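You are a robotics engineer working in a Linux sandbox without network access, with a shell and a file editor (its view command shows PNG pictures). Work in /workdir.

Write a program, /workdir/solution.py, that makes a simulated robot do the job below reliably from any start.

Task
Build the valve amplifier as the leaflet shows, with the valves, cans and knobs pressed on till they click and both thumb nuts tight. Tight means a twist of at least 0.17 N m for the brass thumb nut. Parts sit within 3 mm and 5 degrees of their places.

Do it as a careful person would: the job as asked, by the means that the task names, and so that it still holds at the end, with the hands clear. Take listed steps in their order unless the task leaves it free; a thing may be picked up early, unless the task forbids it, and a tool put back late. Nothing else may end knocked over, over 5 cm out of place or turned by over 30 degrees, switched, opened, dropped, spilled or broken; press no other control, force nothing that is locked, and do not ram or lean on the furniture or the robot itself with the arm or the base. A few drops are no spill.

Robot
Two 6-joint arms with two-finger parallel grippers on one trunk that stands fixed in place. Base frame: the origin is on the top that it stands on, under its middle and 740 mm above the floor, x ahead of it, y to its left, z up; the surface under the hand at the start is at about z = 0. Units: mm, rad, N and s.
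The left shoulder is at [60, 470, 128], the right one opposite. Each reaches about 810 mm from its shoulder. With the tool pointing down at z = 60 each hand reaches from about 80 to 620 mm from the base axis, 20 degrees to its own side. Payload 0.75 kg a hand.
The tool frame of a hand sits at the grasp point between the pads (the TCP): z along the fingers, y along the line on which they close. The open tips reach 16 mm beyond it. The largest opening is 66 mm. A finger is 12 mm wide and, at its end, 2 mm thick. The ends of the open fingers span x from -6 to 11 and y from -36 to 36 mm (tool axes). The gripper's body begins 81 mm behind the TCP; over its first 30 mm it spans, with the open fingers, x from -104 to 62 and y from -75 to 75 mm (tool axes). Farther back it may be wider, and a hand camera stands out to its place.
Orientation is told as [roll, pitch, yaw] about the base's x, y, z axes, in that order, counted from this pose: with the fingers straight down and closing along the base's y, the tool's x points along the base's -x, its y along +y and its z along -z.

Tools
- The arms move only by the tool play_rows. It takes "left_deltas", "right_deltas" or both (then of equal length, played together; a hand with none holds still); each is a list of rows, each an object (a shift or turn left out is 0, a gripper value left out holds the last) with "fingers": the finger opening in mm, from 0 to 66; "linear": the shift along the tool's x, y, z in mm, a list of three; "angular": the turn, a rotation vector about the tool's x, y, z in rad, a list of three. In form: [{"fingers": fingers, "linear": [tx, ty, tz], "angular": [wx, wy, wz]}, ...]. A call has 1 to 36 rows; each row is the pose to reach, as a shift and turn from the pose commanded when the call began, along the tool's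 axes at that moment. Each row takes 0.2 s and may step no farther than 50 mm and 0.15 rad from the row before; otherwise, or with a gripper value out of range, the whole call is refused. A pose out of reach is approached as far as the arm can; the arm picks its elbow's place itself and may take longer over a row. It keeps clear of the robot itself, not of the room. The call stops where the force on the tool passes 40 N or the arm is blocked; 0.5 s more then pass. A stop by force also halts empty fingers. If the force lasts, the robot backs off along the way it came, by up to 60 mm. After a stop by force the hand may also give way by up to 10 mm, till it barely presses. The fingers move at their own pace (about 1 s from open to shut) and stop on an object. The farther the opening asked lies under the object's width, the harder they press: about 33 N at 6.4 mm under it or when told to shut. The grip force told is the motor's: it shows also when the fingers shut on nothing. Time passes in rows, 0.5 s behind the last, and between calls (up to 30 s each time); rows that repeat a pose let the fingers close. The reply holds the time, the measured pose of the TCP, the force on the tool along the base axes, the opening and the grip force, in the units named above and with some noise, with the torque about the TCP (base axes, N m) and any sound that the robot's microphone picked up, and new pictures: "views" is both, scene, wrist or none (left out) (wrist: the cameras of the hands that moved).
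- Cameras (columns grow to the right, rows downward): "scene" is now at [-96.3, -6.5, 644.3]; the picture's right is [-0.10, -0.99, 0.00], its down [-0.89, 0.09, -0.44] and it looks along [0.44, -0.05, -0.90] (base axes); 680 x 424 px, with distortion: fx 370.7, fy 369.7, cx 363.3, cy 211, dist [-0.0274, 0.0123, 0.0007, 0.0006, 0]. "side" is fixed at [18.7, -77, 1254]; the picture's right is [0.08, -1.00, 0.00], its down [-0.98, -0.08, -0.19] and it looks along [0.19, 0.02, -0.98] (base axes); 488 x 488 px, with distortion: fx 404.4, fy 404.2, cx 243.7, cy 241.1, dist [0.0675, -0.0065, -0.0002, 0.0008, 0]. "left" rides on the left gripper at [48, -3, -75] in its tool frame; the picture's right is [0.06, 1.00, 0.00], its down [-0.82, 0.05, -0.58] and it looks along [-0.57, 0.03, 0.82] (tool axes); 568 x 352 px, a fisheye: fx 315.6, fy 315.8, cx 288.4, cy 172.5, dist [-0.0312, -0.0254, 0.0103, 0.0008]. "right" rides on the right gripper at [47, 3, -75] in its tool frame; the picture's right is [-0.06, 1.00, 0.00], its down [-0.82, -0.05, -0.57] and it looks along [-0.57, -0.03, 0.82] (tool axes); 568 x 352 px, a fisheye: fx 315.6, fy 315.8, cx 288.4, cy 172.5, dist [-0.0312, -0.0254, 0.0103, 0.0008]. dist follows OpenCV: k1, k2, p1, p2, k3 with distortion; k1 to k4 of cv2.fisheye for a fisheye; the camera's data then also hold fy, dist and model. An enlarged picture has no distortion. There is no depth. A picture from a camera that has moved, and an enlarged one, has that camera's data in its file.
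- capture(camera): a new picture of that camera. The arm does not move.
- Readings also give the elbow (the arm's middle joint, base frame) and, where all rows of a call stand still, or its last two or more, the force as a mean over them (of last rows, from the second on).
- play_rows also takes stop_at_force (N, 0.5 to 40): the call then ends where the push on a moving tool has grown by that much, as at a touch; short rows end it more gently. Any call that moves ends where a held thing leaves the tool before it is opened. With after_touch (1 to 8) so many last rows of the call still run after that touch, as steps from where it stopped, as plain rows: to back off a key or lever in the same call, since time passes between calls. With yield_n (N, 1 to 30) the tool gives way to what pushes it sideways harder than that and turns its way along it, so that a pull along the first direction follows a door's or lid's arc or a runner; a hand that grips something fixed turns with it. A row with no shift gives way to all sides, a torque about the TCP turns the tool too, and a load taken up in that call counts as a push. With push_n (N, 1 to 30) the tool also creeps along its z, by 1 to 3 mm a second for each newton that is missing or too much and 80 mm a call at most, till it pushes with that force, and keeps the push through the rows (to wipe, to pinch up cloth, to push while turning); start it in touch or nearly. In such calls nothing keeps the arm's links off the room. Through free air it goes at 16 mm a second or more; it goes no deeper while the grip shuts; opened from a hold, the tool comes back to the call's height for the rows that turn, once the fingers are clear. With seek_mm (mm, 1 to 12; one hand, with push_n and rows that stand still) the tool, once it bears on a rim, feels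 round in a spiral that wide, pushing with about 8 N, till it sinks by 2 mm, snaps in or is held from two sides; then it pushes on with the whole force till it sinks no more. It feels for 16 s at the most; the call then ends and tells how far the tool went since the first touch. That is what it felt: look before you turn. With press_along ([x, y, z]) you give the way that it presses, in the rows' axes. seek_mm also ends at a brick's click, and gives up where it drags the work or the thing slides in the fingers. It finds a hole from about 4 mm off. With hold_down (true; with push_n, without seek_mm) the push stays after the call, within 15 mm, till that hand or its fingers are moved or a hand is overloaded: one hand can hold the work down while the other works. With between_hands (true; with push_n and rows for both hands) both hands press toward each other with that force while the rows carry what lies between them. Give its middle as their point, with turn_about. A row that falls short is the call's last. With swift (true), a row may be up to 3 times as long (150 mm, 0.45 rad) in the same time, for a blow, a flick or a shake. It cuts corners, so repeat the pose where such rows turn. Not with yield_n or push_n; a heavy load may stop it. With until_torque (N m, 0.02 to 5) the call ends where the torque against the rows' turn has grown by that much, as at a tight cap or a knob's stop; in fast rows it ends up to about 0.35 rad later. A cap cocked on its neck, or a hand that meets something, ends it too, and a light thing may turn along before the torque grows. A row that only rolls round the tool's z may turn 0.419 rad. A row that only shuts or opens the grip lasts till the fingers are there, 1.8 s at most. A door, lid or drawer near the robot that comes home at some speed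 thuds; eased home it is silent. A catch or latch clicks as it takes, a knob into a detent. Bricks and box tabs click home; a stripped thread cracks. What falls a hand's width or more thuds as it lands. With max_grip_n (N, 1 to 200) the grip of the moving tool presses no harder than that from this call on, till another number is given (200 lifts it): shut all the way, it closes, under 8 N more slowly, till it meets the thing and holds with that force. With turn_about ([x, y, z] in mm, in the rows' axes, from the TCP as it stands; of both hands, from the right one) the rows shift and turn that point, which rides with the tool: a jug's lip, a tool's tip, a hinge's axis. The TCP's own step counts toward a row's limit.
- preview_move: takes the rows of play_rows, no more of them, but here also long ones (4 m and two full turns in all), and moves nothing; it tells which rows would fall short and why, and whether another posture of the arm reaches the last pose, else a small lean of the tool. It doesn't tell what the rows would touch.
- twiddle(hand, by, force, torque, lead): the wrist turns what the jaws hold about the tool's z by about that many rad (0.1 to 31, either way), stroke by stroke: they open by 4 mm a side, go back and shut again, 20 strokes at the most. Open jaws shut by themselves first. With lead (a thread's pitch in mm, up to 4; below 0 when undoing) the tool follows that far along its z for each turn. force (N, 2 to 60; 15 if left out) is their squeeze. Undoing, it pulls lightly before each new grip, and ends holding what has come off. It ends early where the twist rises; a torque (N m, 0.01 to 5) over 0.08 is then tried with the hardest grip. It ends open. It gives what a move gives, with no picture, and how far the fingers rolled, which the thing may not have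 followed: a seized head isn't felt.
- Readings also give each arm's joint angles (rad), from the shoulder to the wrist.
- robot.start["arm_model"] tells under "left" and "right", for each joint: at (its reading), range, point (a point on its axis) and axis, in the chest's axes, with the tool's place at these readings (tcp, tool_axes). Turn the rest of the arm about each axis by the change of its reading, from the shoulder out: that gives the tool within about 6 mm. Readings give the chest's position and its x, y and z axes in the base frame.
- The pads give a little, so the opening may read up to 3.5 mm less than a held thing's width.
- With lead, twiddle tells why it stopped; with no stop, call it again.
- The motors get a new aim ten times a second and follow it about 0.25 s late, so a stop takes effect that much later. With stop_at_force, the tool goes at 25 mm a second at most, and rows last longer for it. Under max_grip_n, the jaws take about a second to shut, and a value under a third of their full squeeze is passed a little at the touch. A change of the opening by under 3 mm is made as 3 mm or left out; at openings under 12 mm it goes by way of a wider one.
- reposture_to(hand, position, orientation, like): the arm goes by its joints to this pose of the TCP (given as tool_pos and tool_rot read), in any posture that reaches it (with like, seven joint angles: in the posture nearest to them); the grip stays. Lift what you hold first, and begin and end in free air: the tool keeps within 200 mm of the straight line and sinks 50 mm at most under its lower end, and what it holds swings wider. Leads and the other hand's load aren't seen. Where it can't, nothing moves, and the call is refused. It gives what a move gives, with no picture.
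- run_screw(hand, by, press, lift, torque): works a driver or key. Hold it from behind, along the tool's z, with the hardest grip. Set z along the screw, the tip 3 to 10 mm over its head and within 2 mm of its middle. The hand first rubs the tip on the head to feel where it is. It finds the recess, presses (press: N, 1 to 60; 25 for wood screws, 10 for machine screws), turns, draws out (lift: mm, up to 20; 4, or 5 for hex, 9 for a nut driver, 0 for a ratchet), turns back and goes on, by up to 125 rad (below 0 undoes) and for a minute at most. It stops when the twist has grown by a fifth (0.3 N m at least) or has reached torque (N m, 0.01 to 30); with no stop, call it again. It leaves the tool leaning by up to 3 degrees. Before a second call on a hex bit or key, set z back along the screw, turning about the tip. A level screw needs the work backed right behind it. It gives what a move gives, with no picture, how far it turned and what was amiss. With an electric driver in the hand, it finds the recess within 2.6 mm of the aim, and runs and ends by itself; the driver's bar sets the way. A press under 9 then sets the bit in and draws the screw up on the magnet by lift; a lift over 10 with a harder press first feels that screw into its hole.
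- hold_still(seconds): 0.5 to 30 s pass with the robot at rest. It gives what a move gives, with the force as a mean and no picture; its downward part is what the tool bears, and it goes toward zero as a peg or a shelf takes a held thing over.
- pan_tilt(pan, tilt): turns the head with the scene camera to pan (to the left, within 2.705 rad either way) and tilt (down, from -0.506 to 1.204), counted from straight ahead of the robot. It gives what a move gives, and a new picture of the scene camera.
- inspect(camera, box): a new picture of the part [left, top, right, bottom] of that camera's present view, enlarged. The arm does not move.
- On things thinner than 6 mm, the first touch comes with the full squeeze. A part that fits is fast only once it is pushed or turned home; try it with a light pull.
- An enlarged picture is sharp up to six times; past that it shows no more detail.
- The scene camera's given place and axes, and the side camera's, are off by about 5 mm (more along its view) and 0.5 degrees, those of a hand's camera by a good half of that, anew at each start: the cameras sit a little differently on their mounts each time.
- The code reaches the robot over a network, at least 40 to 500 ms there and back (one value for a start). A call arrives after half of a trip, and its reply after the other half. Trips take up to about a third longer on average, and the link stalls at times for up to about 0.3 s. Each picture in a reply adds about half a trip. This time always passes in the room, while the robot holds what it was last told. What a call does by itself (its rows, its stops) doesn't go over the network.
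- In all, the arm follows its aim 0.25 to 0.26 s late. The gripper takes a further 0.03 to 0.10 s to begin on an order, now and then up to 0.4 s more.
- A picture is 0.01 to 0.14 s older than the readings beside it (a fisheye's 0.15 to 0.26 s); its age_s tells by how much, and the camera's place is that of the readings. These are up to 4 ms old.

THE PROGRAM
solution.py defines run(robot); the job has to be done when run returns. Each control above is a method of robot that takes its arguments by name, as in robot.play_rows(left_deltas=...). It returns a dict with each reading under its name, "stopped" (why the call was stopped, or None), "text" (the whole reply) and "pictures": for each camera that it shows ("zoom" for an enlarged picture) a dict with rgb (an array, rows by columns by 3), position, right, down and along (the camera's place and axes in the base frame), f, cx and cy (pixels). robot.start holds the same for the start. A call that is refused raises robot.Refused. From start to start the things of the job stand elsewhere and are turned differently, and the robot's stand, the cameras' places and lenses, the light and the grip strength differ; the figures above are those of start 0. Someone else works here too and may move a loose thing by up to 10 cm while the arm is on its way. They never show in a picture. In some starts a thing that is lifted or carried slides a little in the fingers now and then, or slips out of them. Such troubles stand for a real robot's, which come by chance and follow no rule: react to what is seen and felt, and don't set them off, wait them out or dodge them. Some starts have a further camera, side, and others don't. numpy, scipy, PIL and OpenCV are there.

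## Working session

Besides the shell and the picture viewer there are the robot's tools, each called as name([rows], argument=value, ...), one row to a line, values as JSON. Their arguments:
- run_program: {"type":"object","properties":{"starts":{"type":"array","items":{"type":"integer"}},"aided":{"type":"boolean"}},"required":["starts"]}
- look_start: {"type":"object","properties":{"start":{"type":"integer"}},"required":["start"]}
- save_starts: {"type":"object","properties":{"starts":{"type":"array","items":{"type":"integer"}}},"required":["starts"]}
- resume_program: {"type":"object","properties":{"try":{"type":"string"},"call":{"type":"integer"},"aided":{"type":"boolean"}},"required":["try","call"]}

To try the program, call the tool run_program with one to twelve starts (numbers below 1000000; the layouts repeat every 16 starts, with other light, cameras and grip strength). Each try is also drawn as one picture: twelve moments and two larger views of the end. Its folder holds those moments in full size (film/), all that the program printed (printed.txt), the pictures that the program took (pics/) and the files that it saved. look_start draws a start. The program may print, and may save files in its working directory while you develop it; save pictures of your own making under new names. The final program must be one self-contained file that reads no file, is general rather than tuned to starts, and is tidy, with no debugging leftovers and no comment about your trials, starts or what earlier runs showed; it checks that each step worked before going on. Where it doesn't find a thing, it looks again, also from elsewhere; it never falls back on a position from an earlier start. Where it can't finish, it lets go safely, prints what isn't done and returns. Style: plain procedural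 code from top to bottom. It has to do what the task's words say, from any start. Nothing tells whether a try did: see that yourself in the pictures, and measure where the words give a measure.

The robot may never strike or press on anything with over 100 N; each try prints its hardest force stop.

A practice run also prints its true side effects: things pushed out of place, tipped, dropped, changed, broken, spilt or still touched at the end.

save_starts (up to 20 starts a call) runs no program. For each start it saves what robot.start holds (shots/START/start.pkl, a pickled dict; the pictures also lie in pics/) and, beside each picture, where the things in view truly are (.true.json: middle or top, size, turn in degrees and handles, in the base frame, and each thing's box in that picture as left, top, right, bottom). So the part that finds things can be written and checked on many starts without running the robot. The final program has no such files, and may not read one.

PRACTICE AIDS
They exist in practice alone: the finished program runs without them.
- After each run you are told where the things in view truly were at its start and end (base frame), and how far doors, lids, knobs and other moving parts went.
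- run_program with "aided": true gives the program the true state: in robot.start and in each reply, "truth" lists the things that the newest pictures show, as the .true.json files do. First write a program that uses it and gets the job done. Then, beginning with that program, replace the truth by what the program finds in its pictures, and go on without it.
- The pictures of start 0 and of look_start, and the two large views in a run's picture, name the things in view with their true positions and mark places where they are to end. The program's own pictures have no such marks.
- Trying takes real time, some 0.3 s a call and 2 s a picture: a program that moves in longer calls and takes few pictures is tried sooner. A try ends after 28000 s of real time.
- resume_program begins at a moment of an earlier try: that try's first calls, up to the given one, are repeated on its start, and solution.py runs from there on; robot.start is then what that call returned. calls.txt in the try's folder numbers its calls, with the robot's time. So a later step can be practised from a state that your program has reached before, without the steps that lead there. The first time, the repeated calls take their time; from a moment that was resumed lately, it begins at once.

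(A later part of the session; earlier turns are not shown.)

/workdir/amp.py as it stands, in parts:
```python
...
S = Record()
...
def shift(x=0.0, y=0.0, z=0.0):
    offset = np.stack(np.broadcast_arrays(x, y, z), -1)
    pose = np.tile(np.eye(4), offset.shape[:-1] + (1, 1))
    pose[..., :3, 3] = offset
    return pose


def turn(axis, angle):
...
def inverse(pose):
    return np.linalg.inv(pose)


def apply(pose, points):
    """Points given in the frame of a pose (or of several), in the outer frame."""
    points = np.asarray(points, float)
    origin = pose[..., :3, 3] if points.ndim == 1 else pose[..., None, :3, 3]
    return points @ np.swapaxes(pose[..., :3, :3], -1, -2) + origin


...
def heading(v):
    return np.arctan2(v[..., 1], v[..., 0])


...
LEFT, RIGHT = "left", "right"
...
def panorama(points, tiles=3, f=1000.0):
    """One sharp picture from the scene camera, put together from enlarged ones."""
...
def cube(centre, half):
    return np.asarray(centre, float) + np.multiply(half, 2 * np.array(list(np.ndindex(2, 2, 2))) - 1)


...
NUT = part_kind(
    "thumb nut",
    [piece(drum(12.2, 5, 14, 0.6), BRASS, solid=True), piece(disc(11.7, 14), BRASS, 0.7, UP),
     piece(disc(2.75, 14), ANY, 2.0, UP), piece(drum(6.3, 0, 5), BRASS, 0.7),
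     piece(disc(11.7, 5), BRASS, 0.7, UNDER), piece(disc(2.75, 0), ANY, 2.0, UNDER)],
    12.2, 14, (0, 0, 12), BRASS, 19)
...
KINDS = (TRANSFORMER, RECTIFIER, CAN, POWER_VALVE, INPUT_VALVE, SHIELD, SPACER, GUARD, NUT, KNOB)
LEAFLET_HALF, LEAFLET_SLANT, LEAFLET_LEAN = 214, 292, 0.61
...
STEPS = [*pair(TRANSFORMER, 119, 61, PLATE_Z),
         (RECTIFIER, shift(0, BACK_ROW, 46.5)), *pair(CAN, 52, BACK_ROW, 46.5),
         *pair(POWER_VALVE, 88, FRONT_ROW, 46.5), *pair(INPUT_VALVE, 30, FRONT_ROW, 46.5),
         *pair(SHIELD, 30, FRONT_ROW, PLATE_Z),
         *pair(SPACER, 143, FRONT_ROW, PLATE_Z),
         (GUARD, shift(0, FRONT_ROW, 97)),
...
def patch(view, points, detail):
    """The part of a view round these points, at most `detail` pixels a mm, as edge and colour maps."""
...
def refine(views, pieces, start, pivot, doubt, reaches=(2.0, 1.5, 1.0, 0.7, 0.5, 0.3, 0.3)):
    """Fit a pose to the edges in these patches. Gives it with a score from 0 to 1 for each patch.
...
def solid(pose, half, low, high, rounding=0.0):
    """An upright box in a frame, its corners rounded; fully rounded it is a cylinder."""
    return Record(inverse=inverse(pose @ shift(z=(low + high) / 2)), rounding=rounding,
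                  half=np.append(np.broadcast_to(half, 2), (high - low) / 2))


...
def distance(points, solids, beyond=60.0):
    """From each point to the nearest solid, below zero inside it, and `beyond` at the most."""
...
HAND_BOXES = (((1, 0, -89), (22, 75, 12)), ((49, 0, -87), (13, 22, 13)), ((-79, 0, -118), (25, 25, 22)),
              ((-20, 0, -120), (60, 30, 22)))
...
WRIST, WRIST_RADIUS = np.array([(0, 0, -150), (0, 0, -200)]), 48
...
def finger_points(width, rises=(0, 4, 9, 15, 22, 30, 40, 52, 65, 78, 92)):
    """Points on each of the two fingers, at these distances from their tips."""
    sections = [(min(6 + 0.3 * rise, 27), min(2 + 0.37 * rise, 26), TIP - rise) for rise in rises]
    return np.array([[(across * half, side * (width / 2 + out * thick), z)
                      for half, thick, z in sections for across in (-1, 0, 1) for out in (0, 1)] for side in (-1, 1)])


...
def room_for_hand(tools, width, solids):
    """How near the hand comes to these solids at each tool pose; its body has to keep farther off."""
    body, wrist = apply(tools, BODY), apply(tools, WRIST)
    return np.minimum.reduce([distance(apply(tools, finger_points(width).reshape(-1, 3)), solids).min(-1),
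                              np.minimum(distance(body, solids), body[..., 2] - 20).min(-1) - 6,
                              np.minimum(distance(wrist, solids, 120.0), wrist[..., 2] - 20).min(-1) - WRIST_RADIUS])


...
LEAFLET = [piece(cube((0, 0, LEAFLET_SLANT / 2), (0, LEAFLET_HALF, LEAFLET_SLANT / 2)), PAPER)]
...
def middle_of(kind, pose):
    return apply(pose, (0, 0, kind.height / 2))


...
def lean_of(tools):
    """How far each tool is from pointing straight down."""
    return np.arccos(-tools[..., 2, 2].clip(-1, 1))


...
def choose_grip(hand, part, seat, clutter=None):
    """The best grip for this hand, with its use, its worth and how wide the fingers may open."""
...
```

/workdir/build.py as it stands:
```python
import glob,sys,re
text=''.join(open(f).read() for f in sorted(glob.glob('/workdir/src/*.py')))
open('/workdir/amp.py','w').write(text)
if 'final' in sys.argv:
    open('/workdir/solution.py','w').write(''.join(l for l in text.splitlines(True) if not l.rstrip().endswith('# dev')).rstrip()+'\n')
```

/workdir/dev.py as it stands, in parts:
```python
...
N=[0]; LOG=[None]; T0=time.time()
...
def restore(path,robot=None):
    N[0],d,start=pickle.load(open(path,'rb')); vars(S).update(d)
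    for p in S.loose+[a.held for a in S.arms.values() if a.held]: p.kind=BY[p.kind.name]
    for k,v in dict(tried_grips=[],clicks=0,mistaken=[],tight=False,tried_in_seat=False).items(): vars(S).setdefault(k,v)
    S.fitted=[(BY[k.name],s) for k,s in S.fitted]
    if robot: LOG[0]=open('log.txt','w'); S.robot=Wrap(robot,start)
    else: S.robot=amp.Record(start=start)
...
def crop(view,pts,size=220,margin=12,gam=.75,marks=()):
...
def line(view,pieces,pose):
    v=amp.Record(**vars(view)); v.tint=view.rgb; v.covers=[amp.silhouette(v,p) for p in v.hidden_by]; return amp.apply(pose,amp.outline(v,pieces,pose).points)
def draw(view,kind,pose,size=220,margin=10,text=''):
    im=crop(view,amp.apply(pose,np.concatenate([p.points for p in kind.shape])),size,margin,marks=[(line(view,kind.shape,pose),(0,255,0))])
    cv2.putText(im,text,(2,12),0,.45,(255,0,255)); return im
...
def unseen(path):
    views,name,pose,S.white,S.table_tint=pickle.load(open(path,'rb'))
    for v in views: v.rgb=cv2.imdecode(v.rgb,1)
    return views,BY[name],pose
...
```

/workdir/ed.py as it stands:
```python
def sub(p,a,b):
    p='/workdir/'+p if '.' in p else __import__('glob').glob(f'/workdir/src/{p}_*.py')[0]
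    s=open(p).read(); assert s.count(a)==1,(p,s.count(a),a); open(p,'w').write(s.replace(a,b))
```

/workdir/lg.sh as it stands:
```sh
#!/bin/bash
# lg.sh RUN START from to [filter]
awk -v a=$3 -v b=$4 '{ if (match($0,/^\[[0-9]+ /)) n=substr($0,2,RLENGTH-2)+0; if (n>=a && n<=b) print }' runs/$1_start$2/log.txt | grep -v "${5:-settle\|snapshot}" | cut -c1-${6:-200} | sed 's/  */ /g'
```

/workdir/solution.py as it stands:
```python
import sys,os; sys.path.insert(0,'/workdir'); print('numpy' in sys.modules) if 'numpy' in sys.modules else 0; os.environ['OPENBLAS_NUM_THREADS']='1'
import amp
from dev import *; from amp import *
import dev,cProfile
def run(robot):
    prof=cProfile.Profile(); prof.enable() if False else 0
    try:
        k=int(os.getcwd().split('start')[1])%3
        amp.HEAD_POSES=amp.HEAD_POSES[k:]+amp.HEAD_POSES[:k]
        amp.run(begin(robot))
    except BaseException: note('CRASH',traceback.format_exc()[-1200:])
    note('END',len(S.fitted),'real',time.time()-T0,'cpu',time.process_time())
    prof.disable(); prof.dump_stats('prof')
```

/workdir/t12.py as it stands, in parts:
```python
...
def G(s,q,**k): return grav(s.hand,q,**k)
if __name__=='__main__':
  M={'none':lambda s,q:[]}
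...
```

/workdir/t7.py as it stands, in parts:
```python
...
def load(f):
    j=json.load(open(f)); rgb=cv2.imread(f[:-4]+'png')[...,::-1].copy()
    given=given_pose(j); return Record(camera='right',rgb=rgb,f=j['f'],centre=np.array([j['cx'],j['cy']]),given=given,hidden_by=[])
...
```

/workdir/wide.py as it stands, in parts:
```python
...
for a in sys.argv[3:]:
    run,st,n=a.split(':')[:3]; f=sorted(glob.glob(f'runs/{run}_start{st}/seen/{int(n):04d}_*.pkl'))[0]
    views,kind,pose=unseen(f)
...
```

```bash
cd /workdir && cat > pano.py <<'E'
from dev import *
import json,glob
def pano(run,st,snapname='s0'):
    d=f'runs/{run}_start{st}'; restore(f'{d}/{snapname}.pkl'); n=N[0]
    fs=[f for f in sorted(glob.glob(d+'/pics/*_zoom.json')) if int(f.split('/')[-1].split('_')[0])<=n+1][-9:]; it=iter(fs)
    def enlarge(c,l,h):
        f=next(it); p=json.load(open(f)); return amp.Record(camera=c,rgb=cv2.imread(f[:-4]+'png')[...,::-1].copy(),f=p['f'],centre=np.array([p['cx'],p['cy']]))
    old=amp.enlarge; amp.enlarge=enlarge; v=amp.panorama(amp.WORK_AREA); amp.enlarge=old; return v
if __name__=='__main__':
    ims=[]
    for a in sys.argv[1:]:
        v=pano(*a.split(':')); P=amp.apply(S.leaflet,amp.LEAFLET[0].points)
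        ims.append(crop(v,P,520,50,1,[(line(v,amp.LEAFLET,S.leaflet),(255,0,0))])); cv2.putText(ims[-1],a,(2,12),0,.45,(255,0,255))
    while len(ims)%3: ims.append(ims[0]*0)
    cv2.imwrite('v/a.png',np.vstack([np.hstack(ims[i:i+3]) for i in range(0,len(ims),3)])[...,::-1])
E
python3 pano.py 042:118 042:121 042:112 042:106 042:116 042:110
```

```text
(no output)
```

View /workdir/v/a.png

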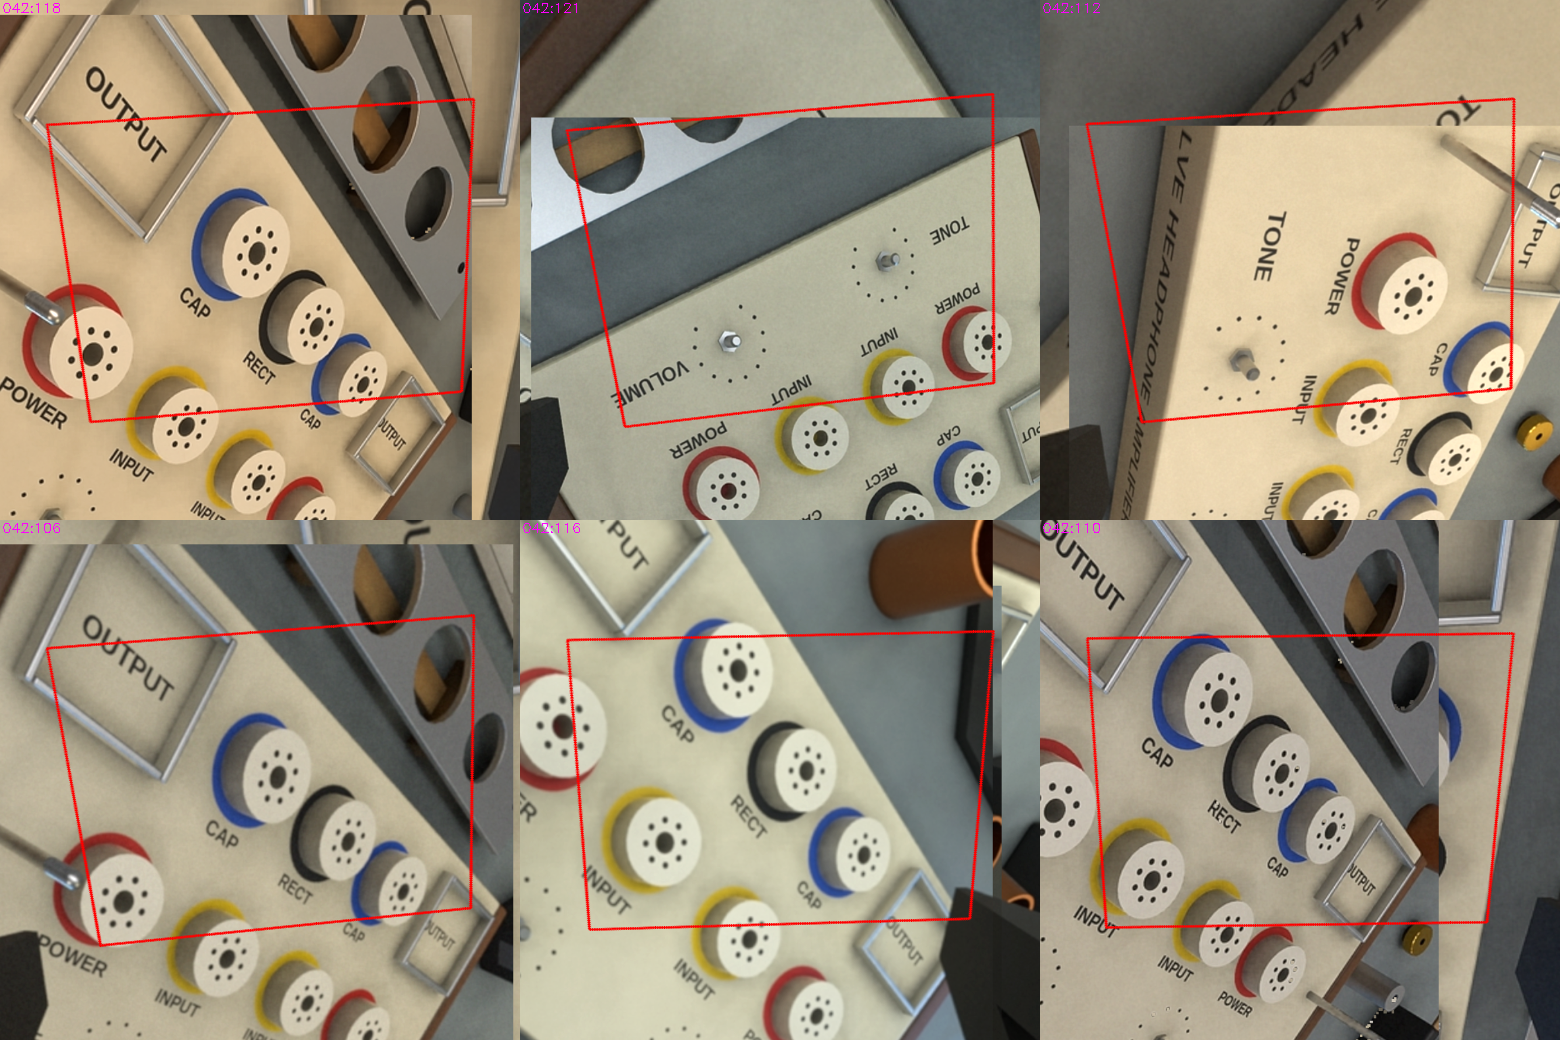

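```bash
cd /workdir && python3 - <<'E'
s=open('pano.py').read()
s=s.replace("fs=[f for f in sorted(glob.glob(d+'/pics/*_zoom.json')) if int(f.split('/')[-1].split('_')[0])<=n+1][-9:]","fs=[f for f in sorted(glob.glob(d+'/pics/*_zoom.json'),key=lambda f:int(f.split('/')[-1].split('_')[0]))[:60] if json.load(open(f))['position'][2]>600][:9]")
open('pano.py','w').write(s)
E
python3 pano.py 042:118 042:121 042:112 042:106 042:116 042:110
```

```text
(no output)
```

View /workdir/v/a.png

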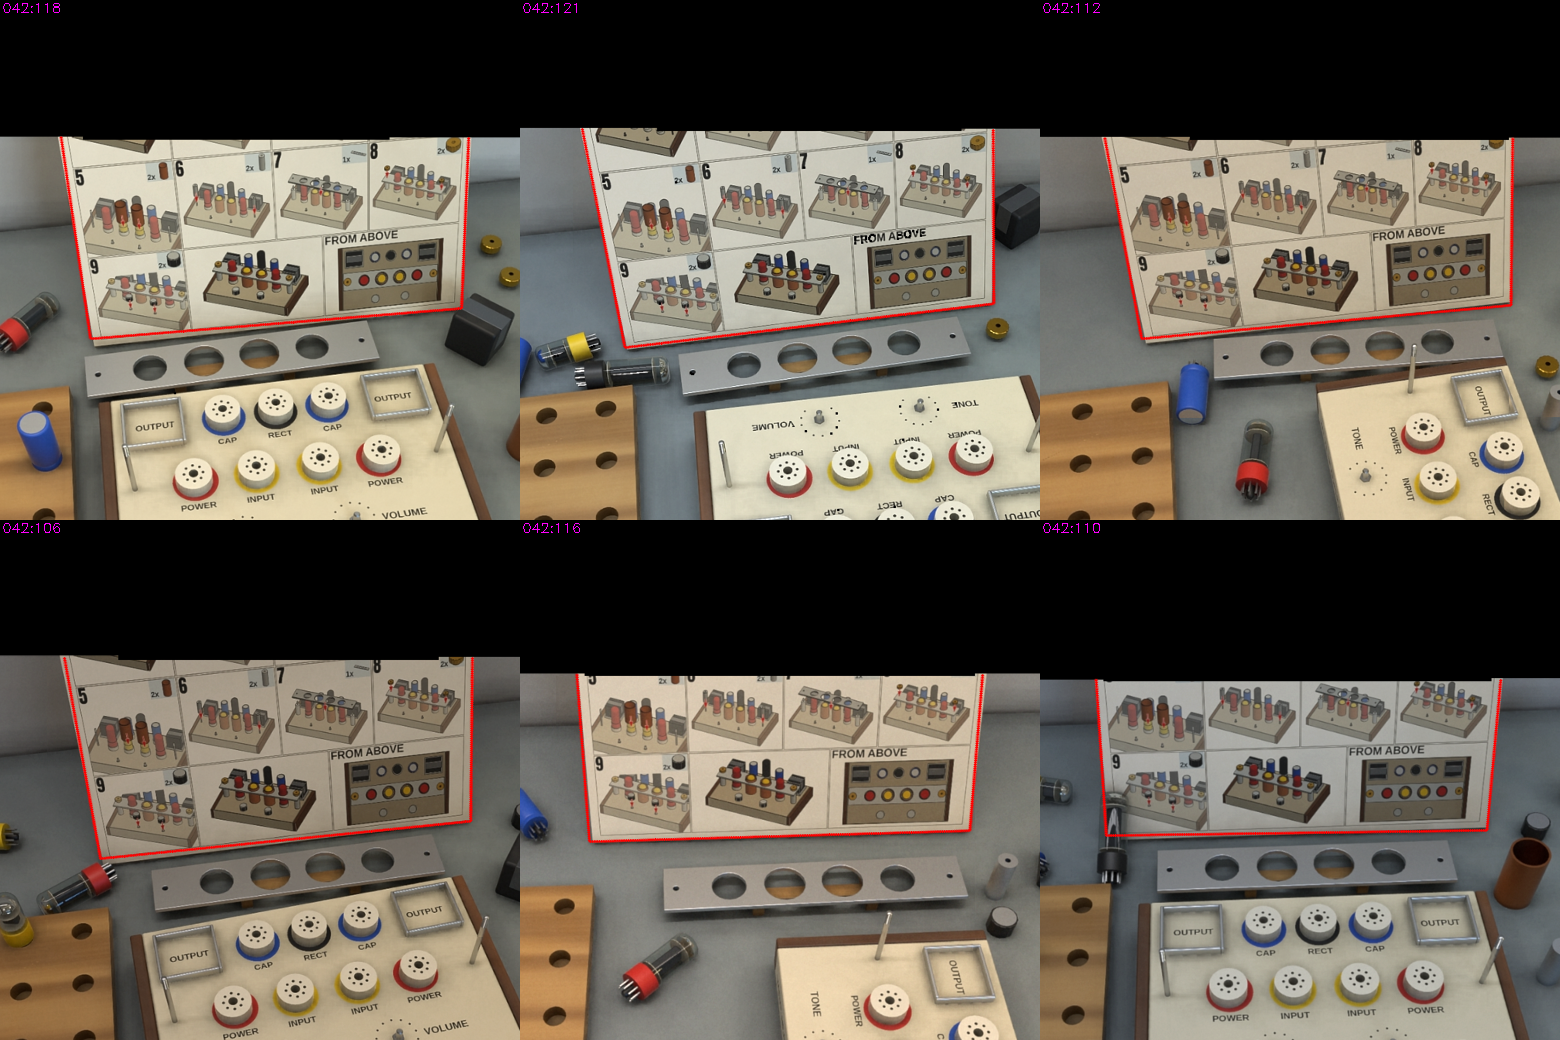

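```bash
cd /workdir && cat > lc2.py <<'E'
from pano import *
from amp import *
def fine_leaflet(v):
    p=S.leaflet; pv=p@turn(Y,-LEAFLET_LEAN)
    w=patch(v, cube((600, -100, 100), (180, 480, 100)), 0.9)
    return refine([w],LEAFLET,p,pv,(10,10,.01,1e-4,1e-4,.05),(8,5,3,2,1.5,1))
if __name__=='__main__':
  ims=[]
  for a in sys.argv[1:]:
    run,st,n,hand=a.split(':'); v=pano(run,st); p,sc=fine_leaflet(v); print(a,S.leaflet[:2,3],heading(S.leaflet[:2,0]),'->',p[:2,3],heading(p[:2,0]),sc)
    ims.append(crop(v,apply(p,LEAFLET[0].points),520,50,1,[(line(v,LEAFLET,p),(255,0,0))]))
    f=[f for f in sorted(glob.glob(f'runs/{run}_start{st}/seen/*_last.pkl')) if int(f.split('/')[-1][:4])>=int(n)][0]
    views,kind,pose=unseen(f); t=views[0].pose@inverse(S.arms[hand].mount); print(f,kind.name,t[:3,3],t[:3,0],t[:3,1],t[:3,2])
    sheet=[solid(p@shift(1),(1,LEAFLET_HALF),0,LEAFLET_SLANT)]; old=[solid(S.leaflet@shift(5),(5,LEAFLET_HALF),0,LEAFLET_SLANT)]
    for z in (0,22,45):
        tt=t@shift(z=z)
        print('  ',z,'old',room_for_hand(tt,50,old),[round(float(distance(apply(tt,np.array(m)+np.array(h)*(np.array(list(np.ndindex(21,21,21)))/10-1)),sheet).min()),1) for m,h in HAND_BOXES],distance(apply(tt,WRIST),sheet,200)-48,distance(apply(tt,finger_points(66).reshape(-1,3)),sheet).min())
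    ims.append(draw(views[0],kind,pose,520,200,a))
  cv2.imwrite('v/a.png',np.vstack([np.hstack(ims[0::2]),np.hstack(ims[1::2])])[...,::-1])
E
python3 lc2.py 042:118:496:left 042:118:1065:right 042:121:105:right; sed -n '496,510p' runs/042_start118/acts.txt | cut -c1-170; sed -n '104,118p' runs/042_start121/acts.txt | cut -c1-170; ./lg.sh 042 121 98 112 "settle\|snap" 200
```

```text
PRINT 042:118:496:left [ 536. -144.] -0.05 -> [ 536.55 -144.64] -0.06 [0.36]
PRINT runs/042_start118/seen/0501_last.pkl power valve [543.22 145.06  73.91] [-0.72  0.69  0.02] [0.68 0.7  0.2 ] [ 0.12  0.15 -0.98]
PRINT    0 old 30.91 [60.0, 60.0, 38.9, 59.9] [109.48 138.72] 60.00
PRINT    22 old 19.05 [60.0, 60.0, 27.1, 49.0] [ 97.23 125.65] 60.00
PRINT    45 old 10.41 [60.0, 60.0, 15.7, 37.6] [ 84.99 112.32] 53.95
PRINT 042:118:1065:right [ 536. -144.] -0.05 -> [ 536.55 -144.64] -0.06 [0.36]
PRINT runs/042_start118/seen/1069_last.pkl thumb nut [ 613.88 -419.3    66.13] [ 0.71 -0.71  0.01] [-0.71 -0.71  0.01] [ 0.   -0.01 -1.  ]
PRINT    0 old -8.17 [-1.0, 60.0, 36.1, 23.0] [24.33 45.64] 8.48
PRINT    22 old -1.09 [7.0, 60.0, 23.4, 14.0] [16.81 35.71] 14.31
PRINT    45 old 5.04 [17.6, 60.0, 10.2, 4.3] [10.88 26.23] 23.87
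PRINT 042:121:105:right [ 528. -100.] -0.00 -> [ 527.19 -101.11] 0.01 [0.61]
PRINT runs/042_start121/seen/0111_last.pkl output transformer [ 629.52 -378.44   84.14] [0.8  0.47 0.38] [ 0.51 -0.86  0.01] [ 0.33  0.18 -0.93]
PRINT    0 old 21.31 [45.5, 31.0, 60.0, 54.8] [ 78.43 114.19] 16.15
PRINT    22 old 13.44 [27.7, 27.1, 60.0, 40.4] [63.85 98.11] 6.48
PRINT    45 old 5.42 [9.7, 27.1, 60.0, 29.7] [49.86 81.86] 6.76
496 play_rows {'left_deltas': 16} t=1027.2 p=[538.3, 147.2, 88.6] F=[-2.9, 1.4, -0.5] w=65.6 g=0.0 stop=None 
497 play_rows {'left_deltas': 6} t=1029.2 p=[541.4, 154.3, 66.8] F=[-2.5, 1.9, 0.1] w=65.6 g=0.1 stop=None 
498 play_rows {'left_deltas': 6} t=1031.1 p=[541.7, 155.0, 69.0] F=[-3.6, 2.2, 0.4] w=65.6 g=0.1 stop=None 
499 play_rows {'left_deltas': 6} t=1033.2 p=[539.9, 154.8, 63.1] F=[2.2, -2.3, 1.3] w=65.6 g=0.1 stop=None 
500 play_rows {'left_deltas': 6} t=1035.2 p=[542.7, 155.2, 72.5] F=[-5.8, 5.6, -1.2] w=65.6 g=0.1 stop=None 
501 inspect {'camera': 'left', 'box': [171, 0, 388, 266]}
502 play_rows {'left_deltas': 1, 'fingers': 47.0} t=1037.7 p=[543.5, 155.6, 72.0] F=[3.1, -1.7, 1.4] w=46.7 g=0.2 stop=None 
503 play_rows {'left_deltas': 2} t=1038.9 p=[544.0, 155.3, 64.5] F=[-6.5, 5.1, -0.7] w=46.7 g=0.1 stop=None 
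504 play_rows {'left_deltas': 5, 'stop_at_force': 12} t=1041.3 p=[548.9, 158.6, 35.0] F=[-0.2, -0.9, 5.5] w=46.7 g=0.1 stop=None 
505 play_rows {'left_deltas': 2, 'stop_at_force': 12} t=1042.9 p=[548.8, 161.4, 26.0] F=[-3.0, 2.1, -1.4] w=46.7 g=0.1 stop=stopped in row 2 (left hand): the force on the
506 play_rows {'left_deltas': 1, 'fingers': 0.0} t=1044.3 p=[549.3, 161.6, 26.2] F=[-2.3, 2.2, 1.1] w=29.4 g=29.1 stop=None 
507 play_rows {'left_deltas': 5} t=1046.1 p=[547.9, 160.4, 74.6] F=[-0.1, 0.7, -2.4] w=29.4 g=28.8 stop=None 
508 reposture_to {'hand': 'left'} t=1047.4 p=[547.9, 160.9, 74.1] F=[3.4, -2.8, 0.2] w=29.4 g=29.2 stop=None 
509 play_rows {'left_deltas': 24} t=1053.1 p=[315.9, 117.0, 129.7] F=[1.1, -0.4, 0.4] w=29.4 g=29.8 stop=None 
510 play_rows {'left_deltas': 6} t=1055.1 p=[318.6, 121.7, 117.0] F=[0.4, -0.2, 1.4] w=29.4 g=29.1 stop=None 
104 preview_move {'right_deltas': 1}
105 preview_move {'right_deltas': 1}
106 play_rows {'right_deltas': 10} t=196.7 p=[640.6, -380.7, 87.1] F=[2.7, -0.8, 0.7] w=65.9 g=0.0 stop=None 
107 play_rows {'right_deltas': 6} t=198.4 p=[638.2, -375.6, 78.7] F=[-0.6, -1.0, 2.2] w=65.9 g=0.0 stop=None 
108 play_rows {'right_deltas': 6} t=200.2 p=[636.5, -374.6, 82.4] F=[1.6, -0.3, 0.6] w=65.9 g=0.2 stop=None 
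109 play_rows {'right_deltas': 6} t=202.0 p=[636.7, -375.0, 82.7] F=[0.3, -0.6, 1.9] w=65.9 g=0.0 stop=None 
110 play_rows {'right_deltas': 6} t=203.7 p=[638.7, -374.0, 81.6] F=[0.9, -1.1, 0.9] w=65.9 g=0.0 stop=None 
111 inspect {'camera': 'right', 'box': [152, 0, 426, 238]}
112 play_rows {'right_deltas': 1, 'fingers': 66.0} t=204.9 p=[638.5, -373.9, 81.1] F=[0.4, 0.4, 1.6] w=65.9 g=0.0 stop=None 
113 play_rows {'right_deltas': 2} t=205.8 p=[640.9, -371.4, 75.2] F=[-3.7, -0.3, 0.7] w=65.9 g=0.0 stop=None 
114 play_rows {'right_deltas': 5, 'stop_at_force': 12} t=208.1 p=[651.5, -364.6, 39.3] F=[-5.7, -1.5, 1.3] w=65.9 g=0.0 stop=None 
115 play_rows {'right_deltas': 1, 'fingers': 0.0} t=209.7 p=[653.2, -364.5, 40.2] F=[-5.7, -1.5, 3.0] w=51.8 g=33.1 stop=None 
116 play_rows {'right_deltas': 5} t=211.3 p=[648.5, -366.4, 62.6] F=[0.5, -0.2, -7.2] w=51.8 g=32.9 stop=None 
117 play_rows {'right_deltas': 36} t=219.3 p=[237.4, -9.6, 140.6] F=[-2.7, -4.3, -4.8] w=51.8 g=33.2 stop=None 
118 play_rows {'right_deltas': 3} t=220.4 p=[237.5, -9.8, 109.4] F=[-0.9, -3.1, -3.7] w=51.8 g=33.2 stop=None 
[100 186s] travel right [ 616.96 -452.79 109.64] cost 0.00 touch 0 3 [38.62 35.25]
[103 190s] examined output transformer 0.47 90.53 14 [ 643.96 -370.51 26.19] [ 0.96 -0.45 1.19] [-0. 0. 1.]
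[105 190s] grip right to fit it 42.00 lean 0.39 0.39 room 6.28 6.28 6.28 cost 12.79 reach 0.37 533.23
[105 190s] travel right [ 631.76 -384.9 101.17] cost 3.45 touch 0 3 [35.25 24.37]
[111 204s] last look 0.35 [ 0.09 0.25 -0.22]
```

View /workdir/v/a.png

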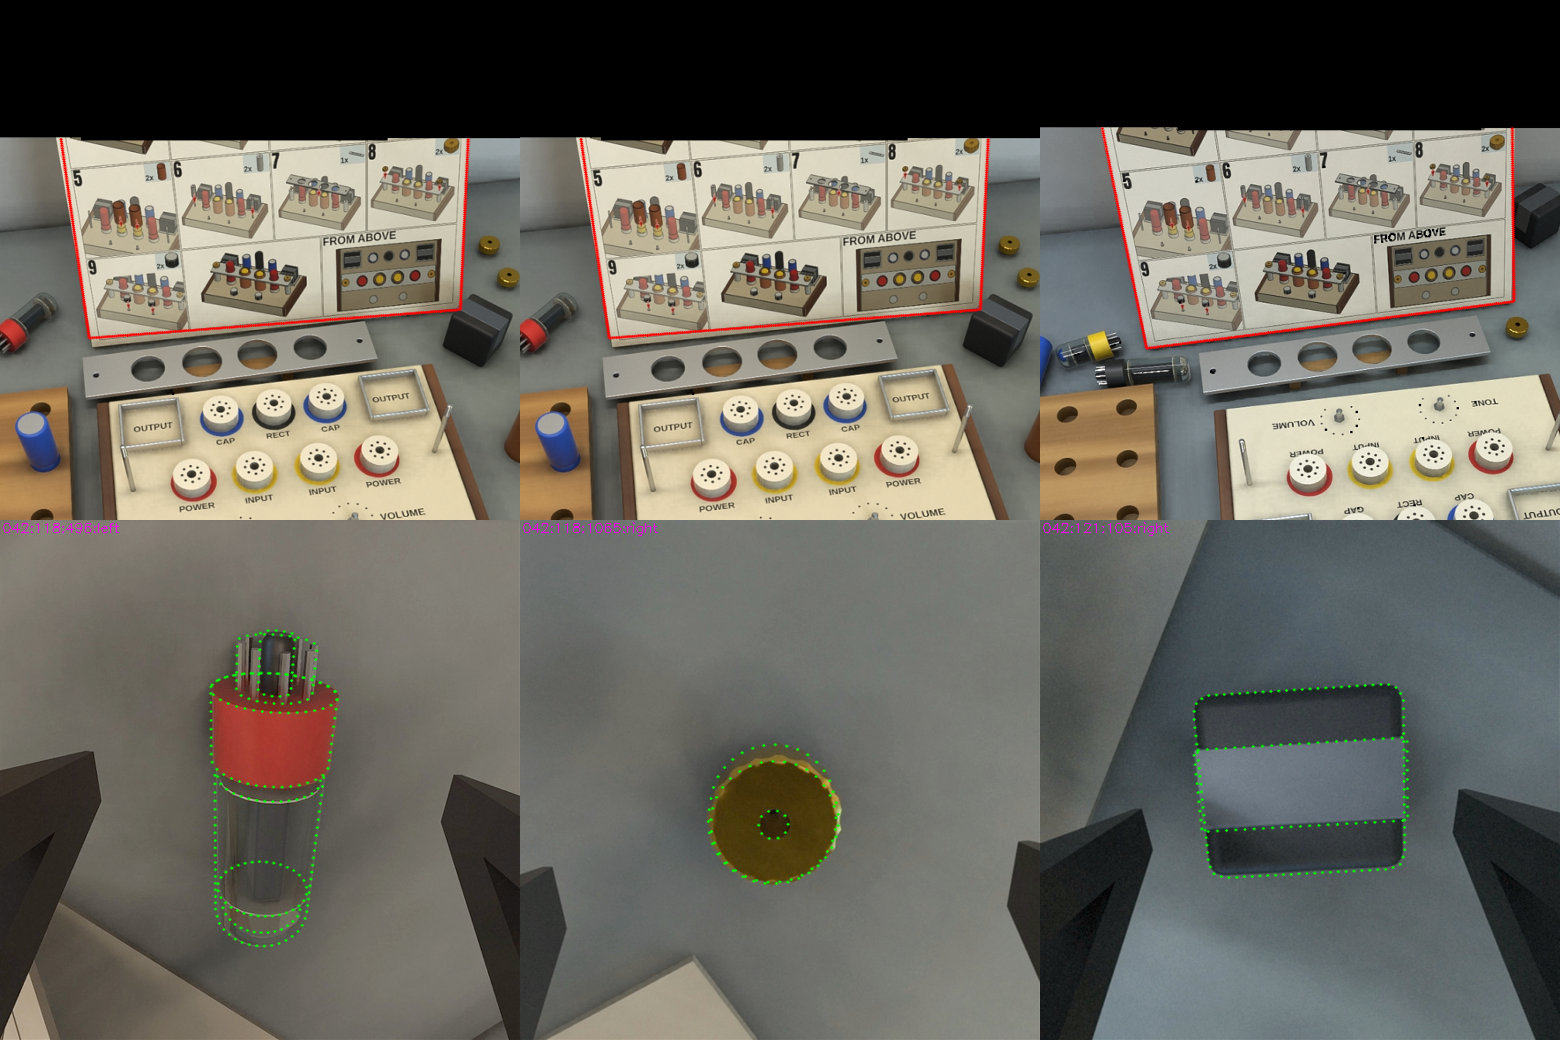

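```bash
cd /workdir && cp -r src src_v10 && python3 - <<'E'
from ed import sub
sub('48','''    solids = [solid(shift(835), (100, 2000), 0, 2000), solid(shift(700, 640), (180, 200), 0, 250),
              solid(shift(700, -880), (180, 200), 0, 250)]
    if S.leaflet is not None:
        solids.append(solid(S.leaflet @ shift(5), (5, LEAFLET_HALF), 0, LEAFLET_SLANT))
    return solids
''','''    solids = [solid(shift(835), (100, 2000), 0, 2000), solid(shift(700, 640), (180, 200), 0, 250),
              solid(shift(700, -880), (180, 200), 0, 250)]
    if S.leaflet is not None:  # it tips at a touch: nothing goes under its sheet, and its upper part gets a wide berth
        solids += [solid(S.leaflet @ shift(70), (70 + berth, LEAFLET_HALF + berth), low, LEAFLET_SLANT + berth)
                   for berth, low in ((0, 0), (14, 80))]
    return solids
''')
E
python3 build.py; cat > lg2.py <<'E'
from dev import *
from amp import *
import amp,builtins
new=amp.room_solids
def old():
    return new()[:3]+[solid(S.leaflet @ shift(5), (5, LEAFLET_HALF), 0, LEAFLET_SLANT)]
for a in sys.argv[1:]:
    run,st=a.split(':'); restore(f'runs/{run}_start{st}/s0.pkl')
    for part in sorted(S.loose,key=lambda p:KINDS.index(p.kind)):
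        if distance(middle_of(part.kind,part.pose),new()[3:],200.)>110: continue
        k=[i for i,(kk,_) in enumerate(STEPS) if kk is part.kind]; seat=STEPS[k[0] if part.kind is not NUT else k[1]][1]
        keep_=S.loose; S.loose=[p for p in S.loose if p is part or [kk for kk,_ in STEPS].index(p.kind)>=k[0]]
        out=[]
        for f in (old,new):
            amp.room_solids=f; pl=max((choose_grip(h,part,seat) for h in (LEFT,RIGHT)),key=lambda p:p.worth); t=part.pose@pl.pose
            out.append('%s %-15s lean %.2f room %5.1f back %5.1f worth %5.1f'%(pl.hand[0],pl.use,lean_of(t),pl.room,room_for_hand(t@shift(z=-45),66,new()),pl.worth))
        S.loose=keep_
        builtins.print(int(st)%16,part.kind.name[:9],middle_of(part.kind,part.pose)[:2].round(),' | '.join(out))
E
python3 lg2.py 042:112 037:81 042:114 038:83 042:116 042:117 042:118 038:87 037:72 042:121 042:106 042:107 042:108 042:109 042:110 042:111
```

```text
0 output tr [ 514. -386.] r to fit it       lean 0.00 room  43.5 back  52.7 worth   6.3 | r to fit it       lean 0.00 room  43.5 back  52.7 worth   6.3
0 capacitor [457.  82.] l to hand it over lean 0.28 room   3.5 back  18.2 worth  -2.4 | l to hand it over lean 0.28 room   3.5 back  49.0 worth  -3.0
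0 valve gua [489. -99.] r to fit it       lean 0.00 room  13.0 back  45.1 worth   5.7 | r to fit it       lean 0.00 room  13.0 back  45.1 worth   5.7
0 thumb nut [ 437. -301.] r to fit it       lean 0.00 room  18.0 back  54.0 worth   6.3 | r to fit it       lean 0.00 room  18.0 back  54.0 worth   6.3
1 capacitor [492.  85.] l to hand it over lean 0.02 room  32.3 back  46.4 worth   4.1 | l to hand it over lean 0.02 room  21.3 back  46.4 worth   4.1
1 power val [533. 161.] l to hand it over lean 0.00 room  54.0 back  54.0 worth   4.7 | l to hand it over lean 0.00 room  53.2 back  54.0 worth   4.7
1 valve shi [ 588. -432.] r to fit it       lean 0.00 room  17.9 back   8.4 worth   6.2 | r to fit it       lean 0.00 room   8.7 back  25.6 worth   5.8
1 valve gua [ 486. -156.] r to fit it       lean 0.00 room  15.9 back  47.6 worth   5.8 | r to fit it       lean 0.00 room  15.9 back  47.6 worth   5.8
1 thumb nut [ 452. -375.] r to fit it       lean 0.00 room  21.6 back  54.0 worth   6.4 | r to fit it       lean 0.00 room  21.6 back  54.0 worth   6.4
2 output tr [ 492. -314.] r to fit it       lean 0.26 room  30.1 back  54.0 worth   0.8 | r to fit it       lean 0.26 room  30.1 back  54.0 worth   0.8
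2 capacitor [514. 144.] l to hand it over lean 0.66 room  -5.8 back  51.2 worth -41.0 | l to hand it over lean 0.66 room  -5.8 back  51.2 worth -41.0
2 power val [505. 174.] l to fit it       lean 0.13 room  33.7 back  54.0 worth   3.5 | l to fit it       lean 0.13 room  33.7 back  54.0 worth   3.5
2 valve gua [ 490. -100.] r to fit it       lean 0.00 room   5.1 back  48.5 worth   3.7 | r to fit it       lean 0.00 room   5.1 back  48.5 worth   3.7
3 rectifier [506. 101.] l to hand it over lean 0.01 room   8.7 back  54.0 worth   4.3 | l to hand it over lean 0.01 room   8.7 back  54.0 worth   4.3
3 capacitor [557. 192.] l to fit it       lean 0.39 room  23.4 back  54.0 worth  -1.8 | l to fit it       lean 0.39 room  23.4 back  54.0 worth  -1.8
3 input val [506. 164.] l to hand it over lean 0.01 room  50.8 back  53.6 worth   4.5 | l to hand it over lean 0.01 room  31.9 back  53.6 worth   4.5
3 valve shi [ 609. -390.] r to fit it       lean 0.00 room   7.1 back  -6.9 worth   6.1 | r to fit it       lean 0.00 room   5.1 back   5.1 worth   3.8
3 valve gua [ 496. -108.] r to fit it       lean 0.00 room  16.7 back  49.9 worth   5.7 | r to fit it       lean 0.00 room  16.7 back  49.9 worth   5.7
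3 knob [ 481. -303.] r to fit it       lean 0.00 room  16.7 back  49.0 worth   6.2 | r to fit it       lean 0.00 room  16.7 back  49.0 worth   6.2
4 output tr [ 470. -391.] r to fit it       lean 0.00 room  28.6 back  54.0 worth   6.2 | r to fit it       lean 0.00 room  28.6 back  54.0 worth   6.2
4 capacitor [568. 188.] l to hand it over lean 0.20 room  22.7 back  21.6 worth   3.4 | l to hand it over lean 0.20 room   6.7 back  21.6 worth   2.7
4 guard spa [ 448. -315.] r to fit it       lean 0.00 room  25.1 back  54.0 worth   6.3 | r to fit it       lean 0.00 room  25.1 back  54.0 worth   6.3
4 valve gua [ 457. -122.] r to fit it       lean 0.00 room  29.6 back  54.0 worth   5.7 | r to fit it       lean 0.00 room  29.6 back  54.0 worth   5.7
5 output tr [ 631. -392.] r to fit it       lean 0.39 room   2.3 back   4.9 worth  -6.5 | r to fit it       lean 0.26 room   6.1 back  10.7 worth -16.6
5 rectifier [489. 143.] l to fit it       lean 0.39 room  54.0 back  54.0 worth  -1.8 | l to fit it       lean 0.39 room  54.0 back  54.0 worth  -1.8
5 valve gua [466. -78.] r to fit it       lean 0.00 room  29.5 back  52.1 worth   5.7 | r to fit it       lean 0.00 room  27.1 back  52.1 worth   5.7
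5 thumb nut [ 488. -309.] r to fit it       lean 0.00 room   8.6 back  20.4 worth   6.2 | r to fit it       lean 0.00 room  12.3 back  29.9 worth   5.9
6 output tr [ 467. -353.] r to fit it       lean 0.13 room  31.4 back  39.6 worth   2.2 | r to fit it       lean 0.13 room  17.4 back  39.6 worth   2.2
6 power val [567. 138.] l to hand it over lean 0.20 room   8.4 back  14.0 worth   3.6 | l to hand it over lean 0.19 room  17.5 back  45.8 worth   2.8
6 valve gua [479. -82.] r to fit it       lean 0.00 room  14.0 back  46.2 worth   4.9 | r to fit it       lean 0.00 room  14.0 back  46.2 worth   4.9
6 thumb nut [ 557. -425.] r to fit it       lean 0.00 room  14.6 back   0.4 worth   5.8 | r to fit it       lean 0.00 room   2.3 back   2.3 worth   1.0
6 thumb nut [ 616. -421.] r to fit it       lean 0.00 room   3.2 back -31.5 worth   1.6 | r to move it      lean 0.39 room   7.9 back  25.0 worth -24.2
7 output tr [ 608. -371.] r to fit it       lean 0.26 room   4.7 back   0.4 worth  -1.4 | r to fit it       lean 0.39 room   6.5 back  34.3 worth  -9.7
7 capacitor [515. 209.] l to hand it over lean 0.00 room  24.9 back  26.7 worth   4.9 | l to hand it over lean 0.00 room  10.0 back  30.6 worth   4.6
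7 input val [632. 188.] l to hand it over lean 0.28 room  10.7 back  15.6 worth   2.1 | l to hand it over lean 0.65 room   6.6 back  15.7 worth  -2.8
7 guard spa [ 518. -323.] r to fit it       lean 0.26 room  41.6 back  54.0 worth   1.0 | r to fit it       lean 0.26 room  38.5 back  54.0 worth   1.0
7 valve gua [476. -95.] r to fit it       lean 0.00 room   4.9 back  54.0 worth   3.6 | r to fit it       lean 0.00 room   4.9 back  54.0 worth   3.6
8 capacitor [561. 176.] l to hand it over lean 0.20 room  28.3 back  23.5 worth   3.3 | l to hand it over lean 0.20 room  11.5 back  23.5 worth   3.3
8 valve shi [ 580. -384.] r to fit it       lean 0.00 room  19.9 back  13.6 worth   6.2 | r to fit it       lean 0.00 room  18.6 back  22.3 worth   5.8
8 guard spa [ 496. -347.] r to fit it       lean 0.26 room  54.0 back  54.0 worth   1.1 | r to fit it       lean 0.26 room  54.0 back  54.0 worth   1.1
8 valve gua [491. -75.] r to fit it       lean 0.13 room  16.6 back  46.6 worth   3.0 | r to fit it       lean 0.13 room  16.6 back  46.6 worth   3.0
9 output tr [ 643. -370.] r to fit it       lean 0.39 room   6.4 back  -7.1 worth  -7.4 | r to fit it       lean 0.39 room  -8.8 back   0.7 worth -62.8
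9 rectifier [477. 114.] l to hand it over lean 0.00 room   7.4 back  39.5 worth   4.1 | l to hand it over lean 0.00 room   7.4 back  39.5 worth   4.1
9 input val [520. 173.] l to hand it over lean 0.00 room  28.7 back  20.9 worth   4.7 | l to hand it over lean 0.00 room  14.7 back  20.9 worth   4.7
9 valve shi [ 479. -390.] r to fit it       lean 0.00 room  51.9 back  54.0 worth   6.3 | r to fit it       lean 0.00 room  33.7 back  54.0 worth   6.3
9 valve gua [ 468. -103.] r to fit it       lean 0.00 room  25.2 back  46.4 worth   5.6 | r to fit it       lean 0.00 room  22.3 back  46.4 worth   5.6
9 thumb nut [ 481. -303.] r to fit it       lean 0.00 room  10.7 back  22.5 worth   3.5 | r to fit it       lean 0.00 room   9.6 back  35.4 worth   3.4
10 power val [498. 128.] l to hand it over lean 0.01 room  23.9 back  32.1 worth   4.6 | l to hand it over lean 0.01 room  12.2 back  32.1 worth   4.6
10 valve gua [ 484. -109.] r to fit it       lean 0.00 room  17.8 back  49.9 worth   5.6 | r to fit it       lean 0.00 room  17.8 back  49.9 worth   5.6
10 knob [ 531. -381.] r to fit it       lean 0.00 room  23.7 back  12.1 worth   6.2 | r to fit it       lean 0.00 room   7.7 back  12.1 worth   6.2
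11 capacitor [515. 106.] l to hand it over lean 0.20 room  26.8 back  47.9 worth   2.5 | l to hand it over lean 0.20 room  26.8 back  47.9 worth   2.5
11 input val [535. 204.] l to hand it over lean 0.01 room  48.8 back  51.1 worth   4.6 | l to hand it over lean 0.01 room  29.0 back  51.1 worth   4.6
11 valve shi [ 549. -362.] r to fit it       lean 0.00 room  11.1 back  17.5 worth   6.3 | r to fit it       lean 0.00 room  15.6 back  29.2 worth   6.1
11 valve gua [ 498. -115.] r to fit it       lean 0.00 room  11.5 back  48.2 worth   5.7 | r to fit it       lean 0.00 room  11.5 back  48.2 worth   5.7
11 knob [ 469. -339.] r to fit it       lean 0.00 room  30.0 back  54.0 worth   6.3 | r to fit it       lean 0.00 room  28.8 back  54.0 worth   6.3
12 power val [536. 150.] l to hand it over lean 0.01 room  12.2 back  20.8 worth   4.7 | l to hand it over lean 0.01 room  17.3 back  42.8 worth   4.1
12 guard spa [ 493. -351.] r to fit it       lean 0.26 room  46.0 back  54.0 worth   1.1 | r to fit it       lean 0.26 room  46.0 back  54.0 worth   1.1
12 valve gua [ 485. -134.] r to fit it       lean 0.00 room  20.2 back  44.8 worth   5.7 | r to fit it       lean 0.00 room  20.2 back  44.8 worth   5.7
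13 output tr [ 533. -357.] r to fit it       lean 0.00 room   7.3 back  -6.8 worth   5.8 | r to fit it       lean 0.13 room   5.2 back  10.9 worth   1.3
13 capacitor [433. 106.] l to hand it over lean 0.01 room  22.4 back  49.5 worth   4.7 | l to hand it over lean 0.01 room  22.4 back  49.5 worth   4.7
13 input val [483. 180.] l to hand it over lean 0.06 room  23.6 back  12.2 worth   4.4 | l to hand it over lean 0.06 room  11.6 back  16.3 worth   4.1
13 valve gua [395. -99.] r to fit it       lean 0.00 room   6.6 back  54.0 worth   5.3 | r to fit it       lean 0.00 room   6.6 back  54.0 worth   5.3
13 knob [ 424. -316.] r to fit it       lean 0.00 room  21.3 back  32.3 worth   6.3 | r to fit it       lean 0.00 room  10.7 back  36.5 worth   6.3
14 rectifier [526. 108.] l to hand it over lean 0.03 room  23.4 back  43.6 worth   4.4 | l to hand it over lean 0.03 room  16.6 back  43.6 worth   4.4
14 capacitor [514. 206.] l to hand it over lean 0.01 room  40.1 back  54.0 worth   4.5 | l to hand it over lean 0.01 room  35.9 back  54.0 worth   4.5
14 input val [621. 193.] l to hand it over lean 0.20 room  19.2 back  36.3 worth   1.2 | l to hand it over lean 0.27 room  17.8 back  47.6 worth   1.1
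14 valve shi [ 452. -316.] r to fit it       lean 0.00 room  25.9 back  54.0 worth   6.3 | r to fit it       lean 0.00 room  25.9 back  54.0 worth   6.3
14 valve shi [ 592. -429.] r to fit it       lean 0.00 room  33.1 back  33.1 worth   6.2 | r to fit it       lean 0.00 room  23.6 back  33.1 worth   6.2
14 valve gua [489. -99.] r to fit it       lean 0.00 room  16.7 back  49.3 worth   5.7 | r to fit it       lean 0.00 room  16.7 back  49.3 worth   5.7
14 knob [ 541. -361.] r to fit it       lean 0.00 room  14.0 back   3.6 worth   6.2 | r to fit it       lean 0.00 room   9.4 back  26.3 worth   5.9
15 output tr [ 605. -422.] r to fit it       lean 0.26 room  18.8 back  23.3 worth   0.9 | r to fit it       lean 0.26 room   6.6 back  23.3 worth   0.5
15 output tr [ 492. -367.] r to fit it       lean 0.13 room  34.1 back  42.7 worth   1.0 | r to fit it       lean 0.13 room  20.1 back  42.7 worth   1.0
15 capacitor [543. 156.] l to hand it over lean 0.01 room   8.6 back   9.5 worth   3.9 | l to hand it over lean 0.20 room  14.2 back  22.9 worth   3.4
15 input val [462.  78.] l to hand it over lean 0.01 room  21.1 back  54.0 worth   4.4 | l to hand it over lean 0.01 room  21.1 back  54.0 worth   4.4
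15 valve gua [ 491. -118.] r to fit it       lean 0.00 room  19.5 back  46.8 worth   5.7 | r to fit it       lean 0.00 room  19.5 back  46.8 worth   5.7
```

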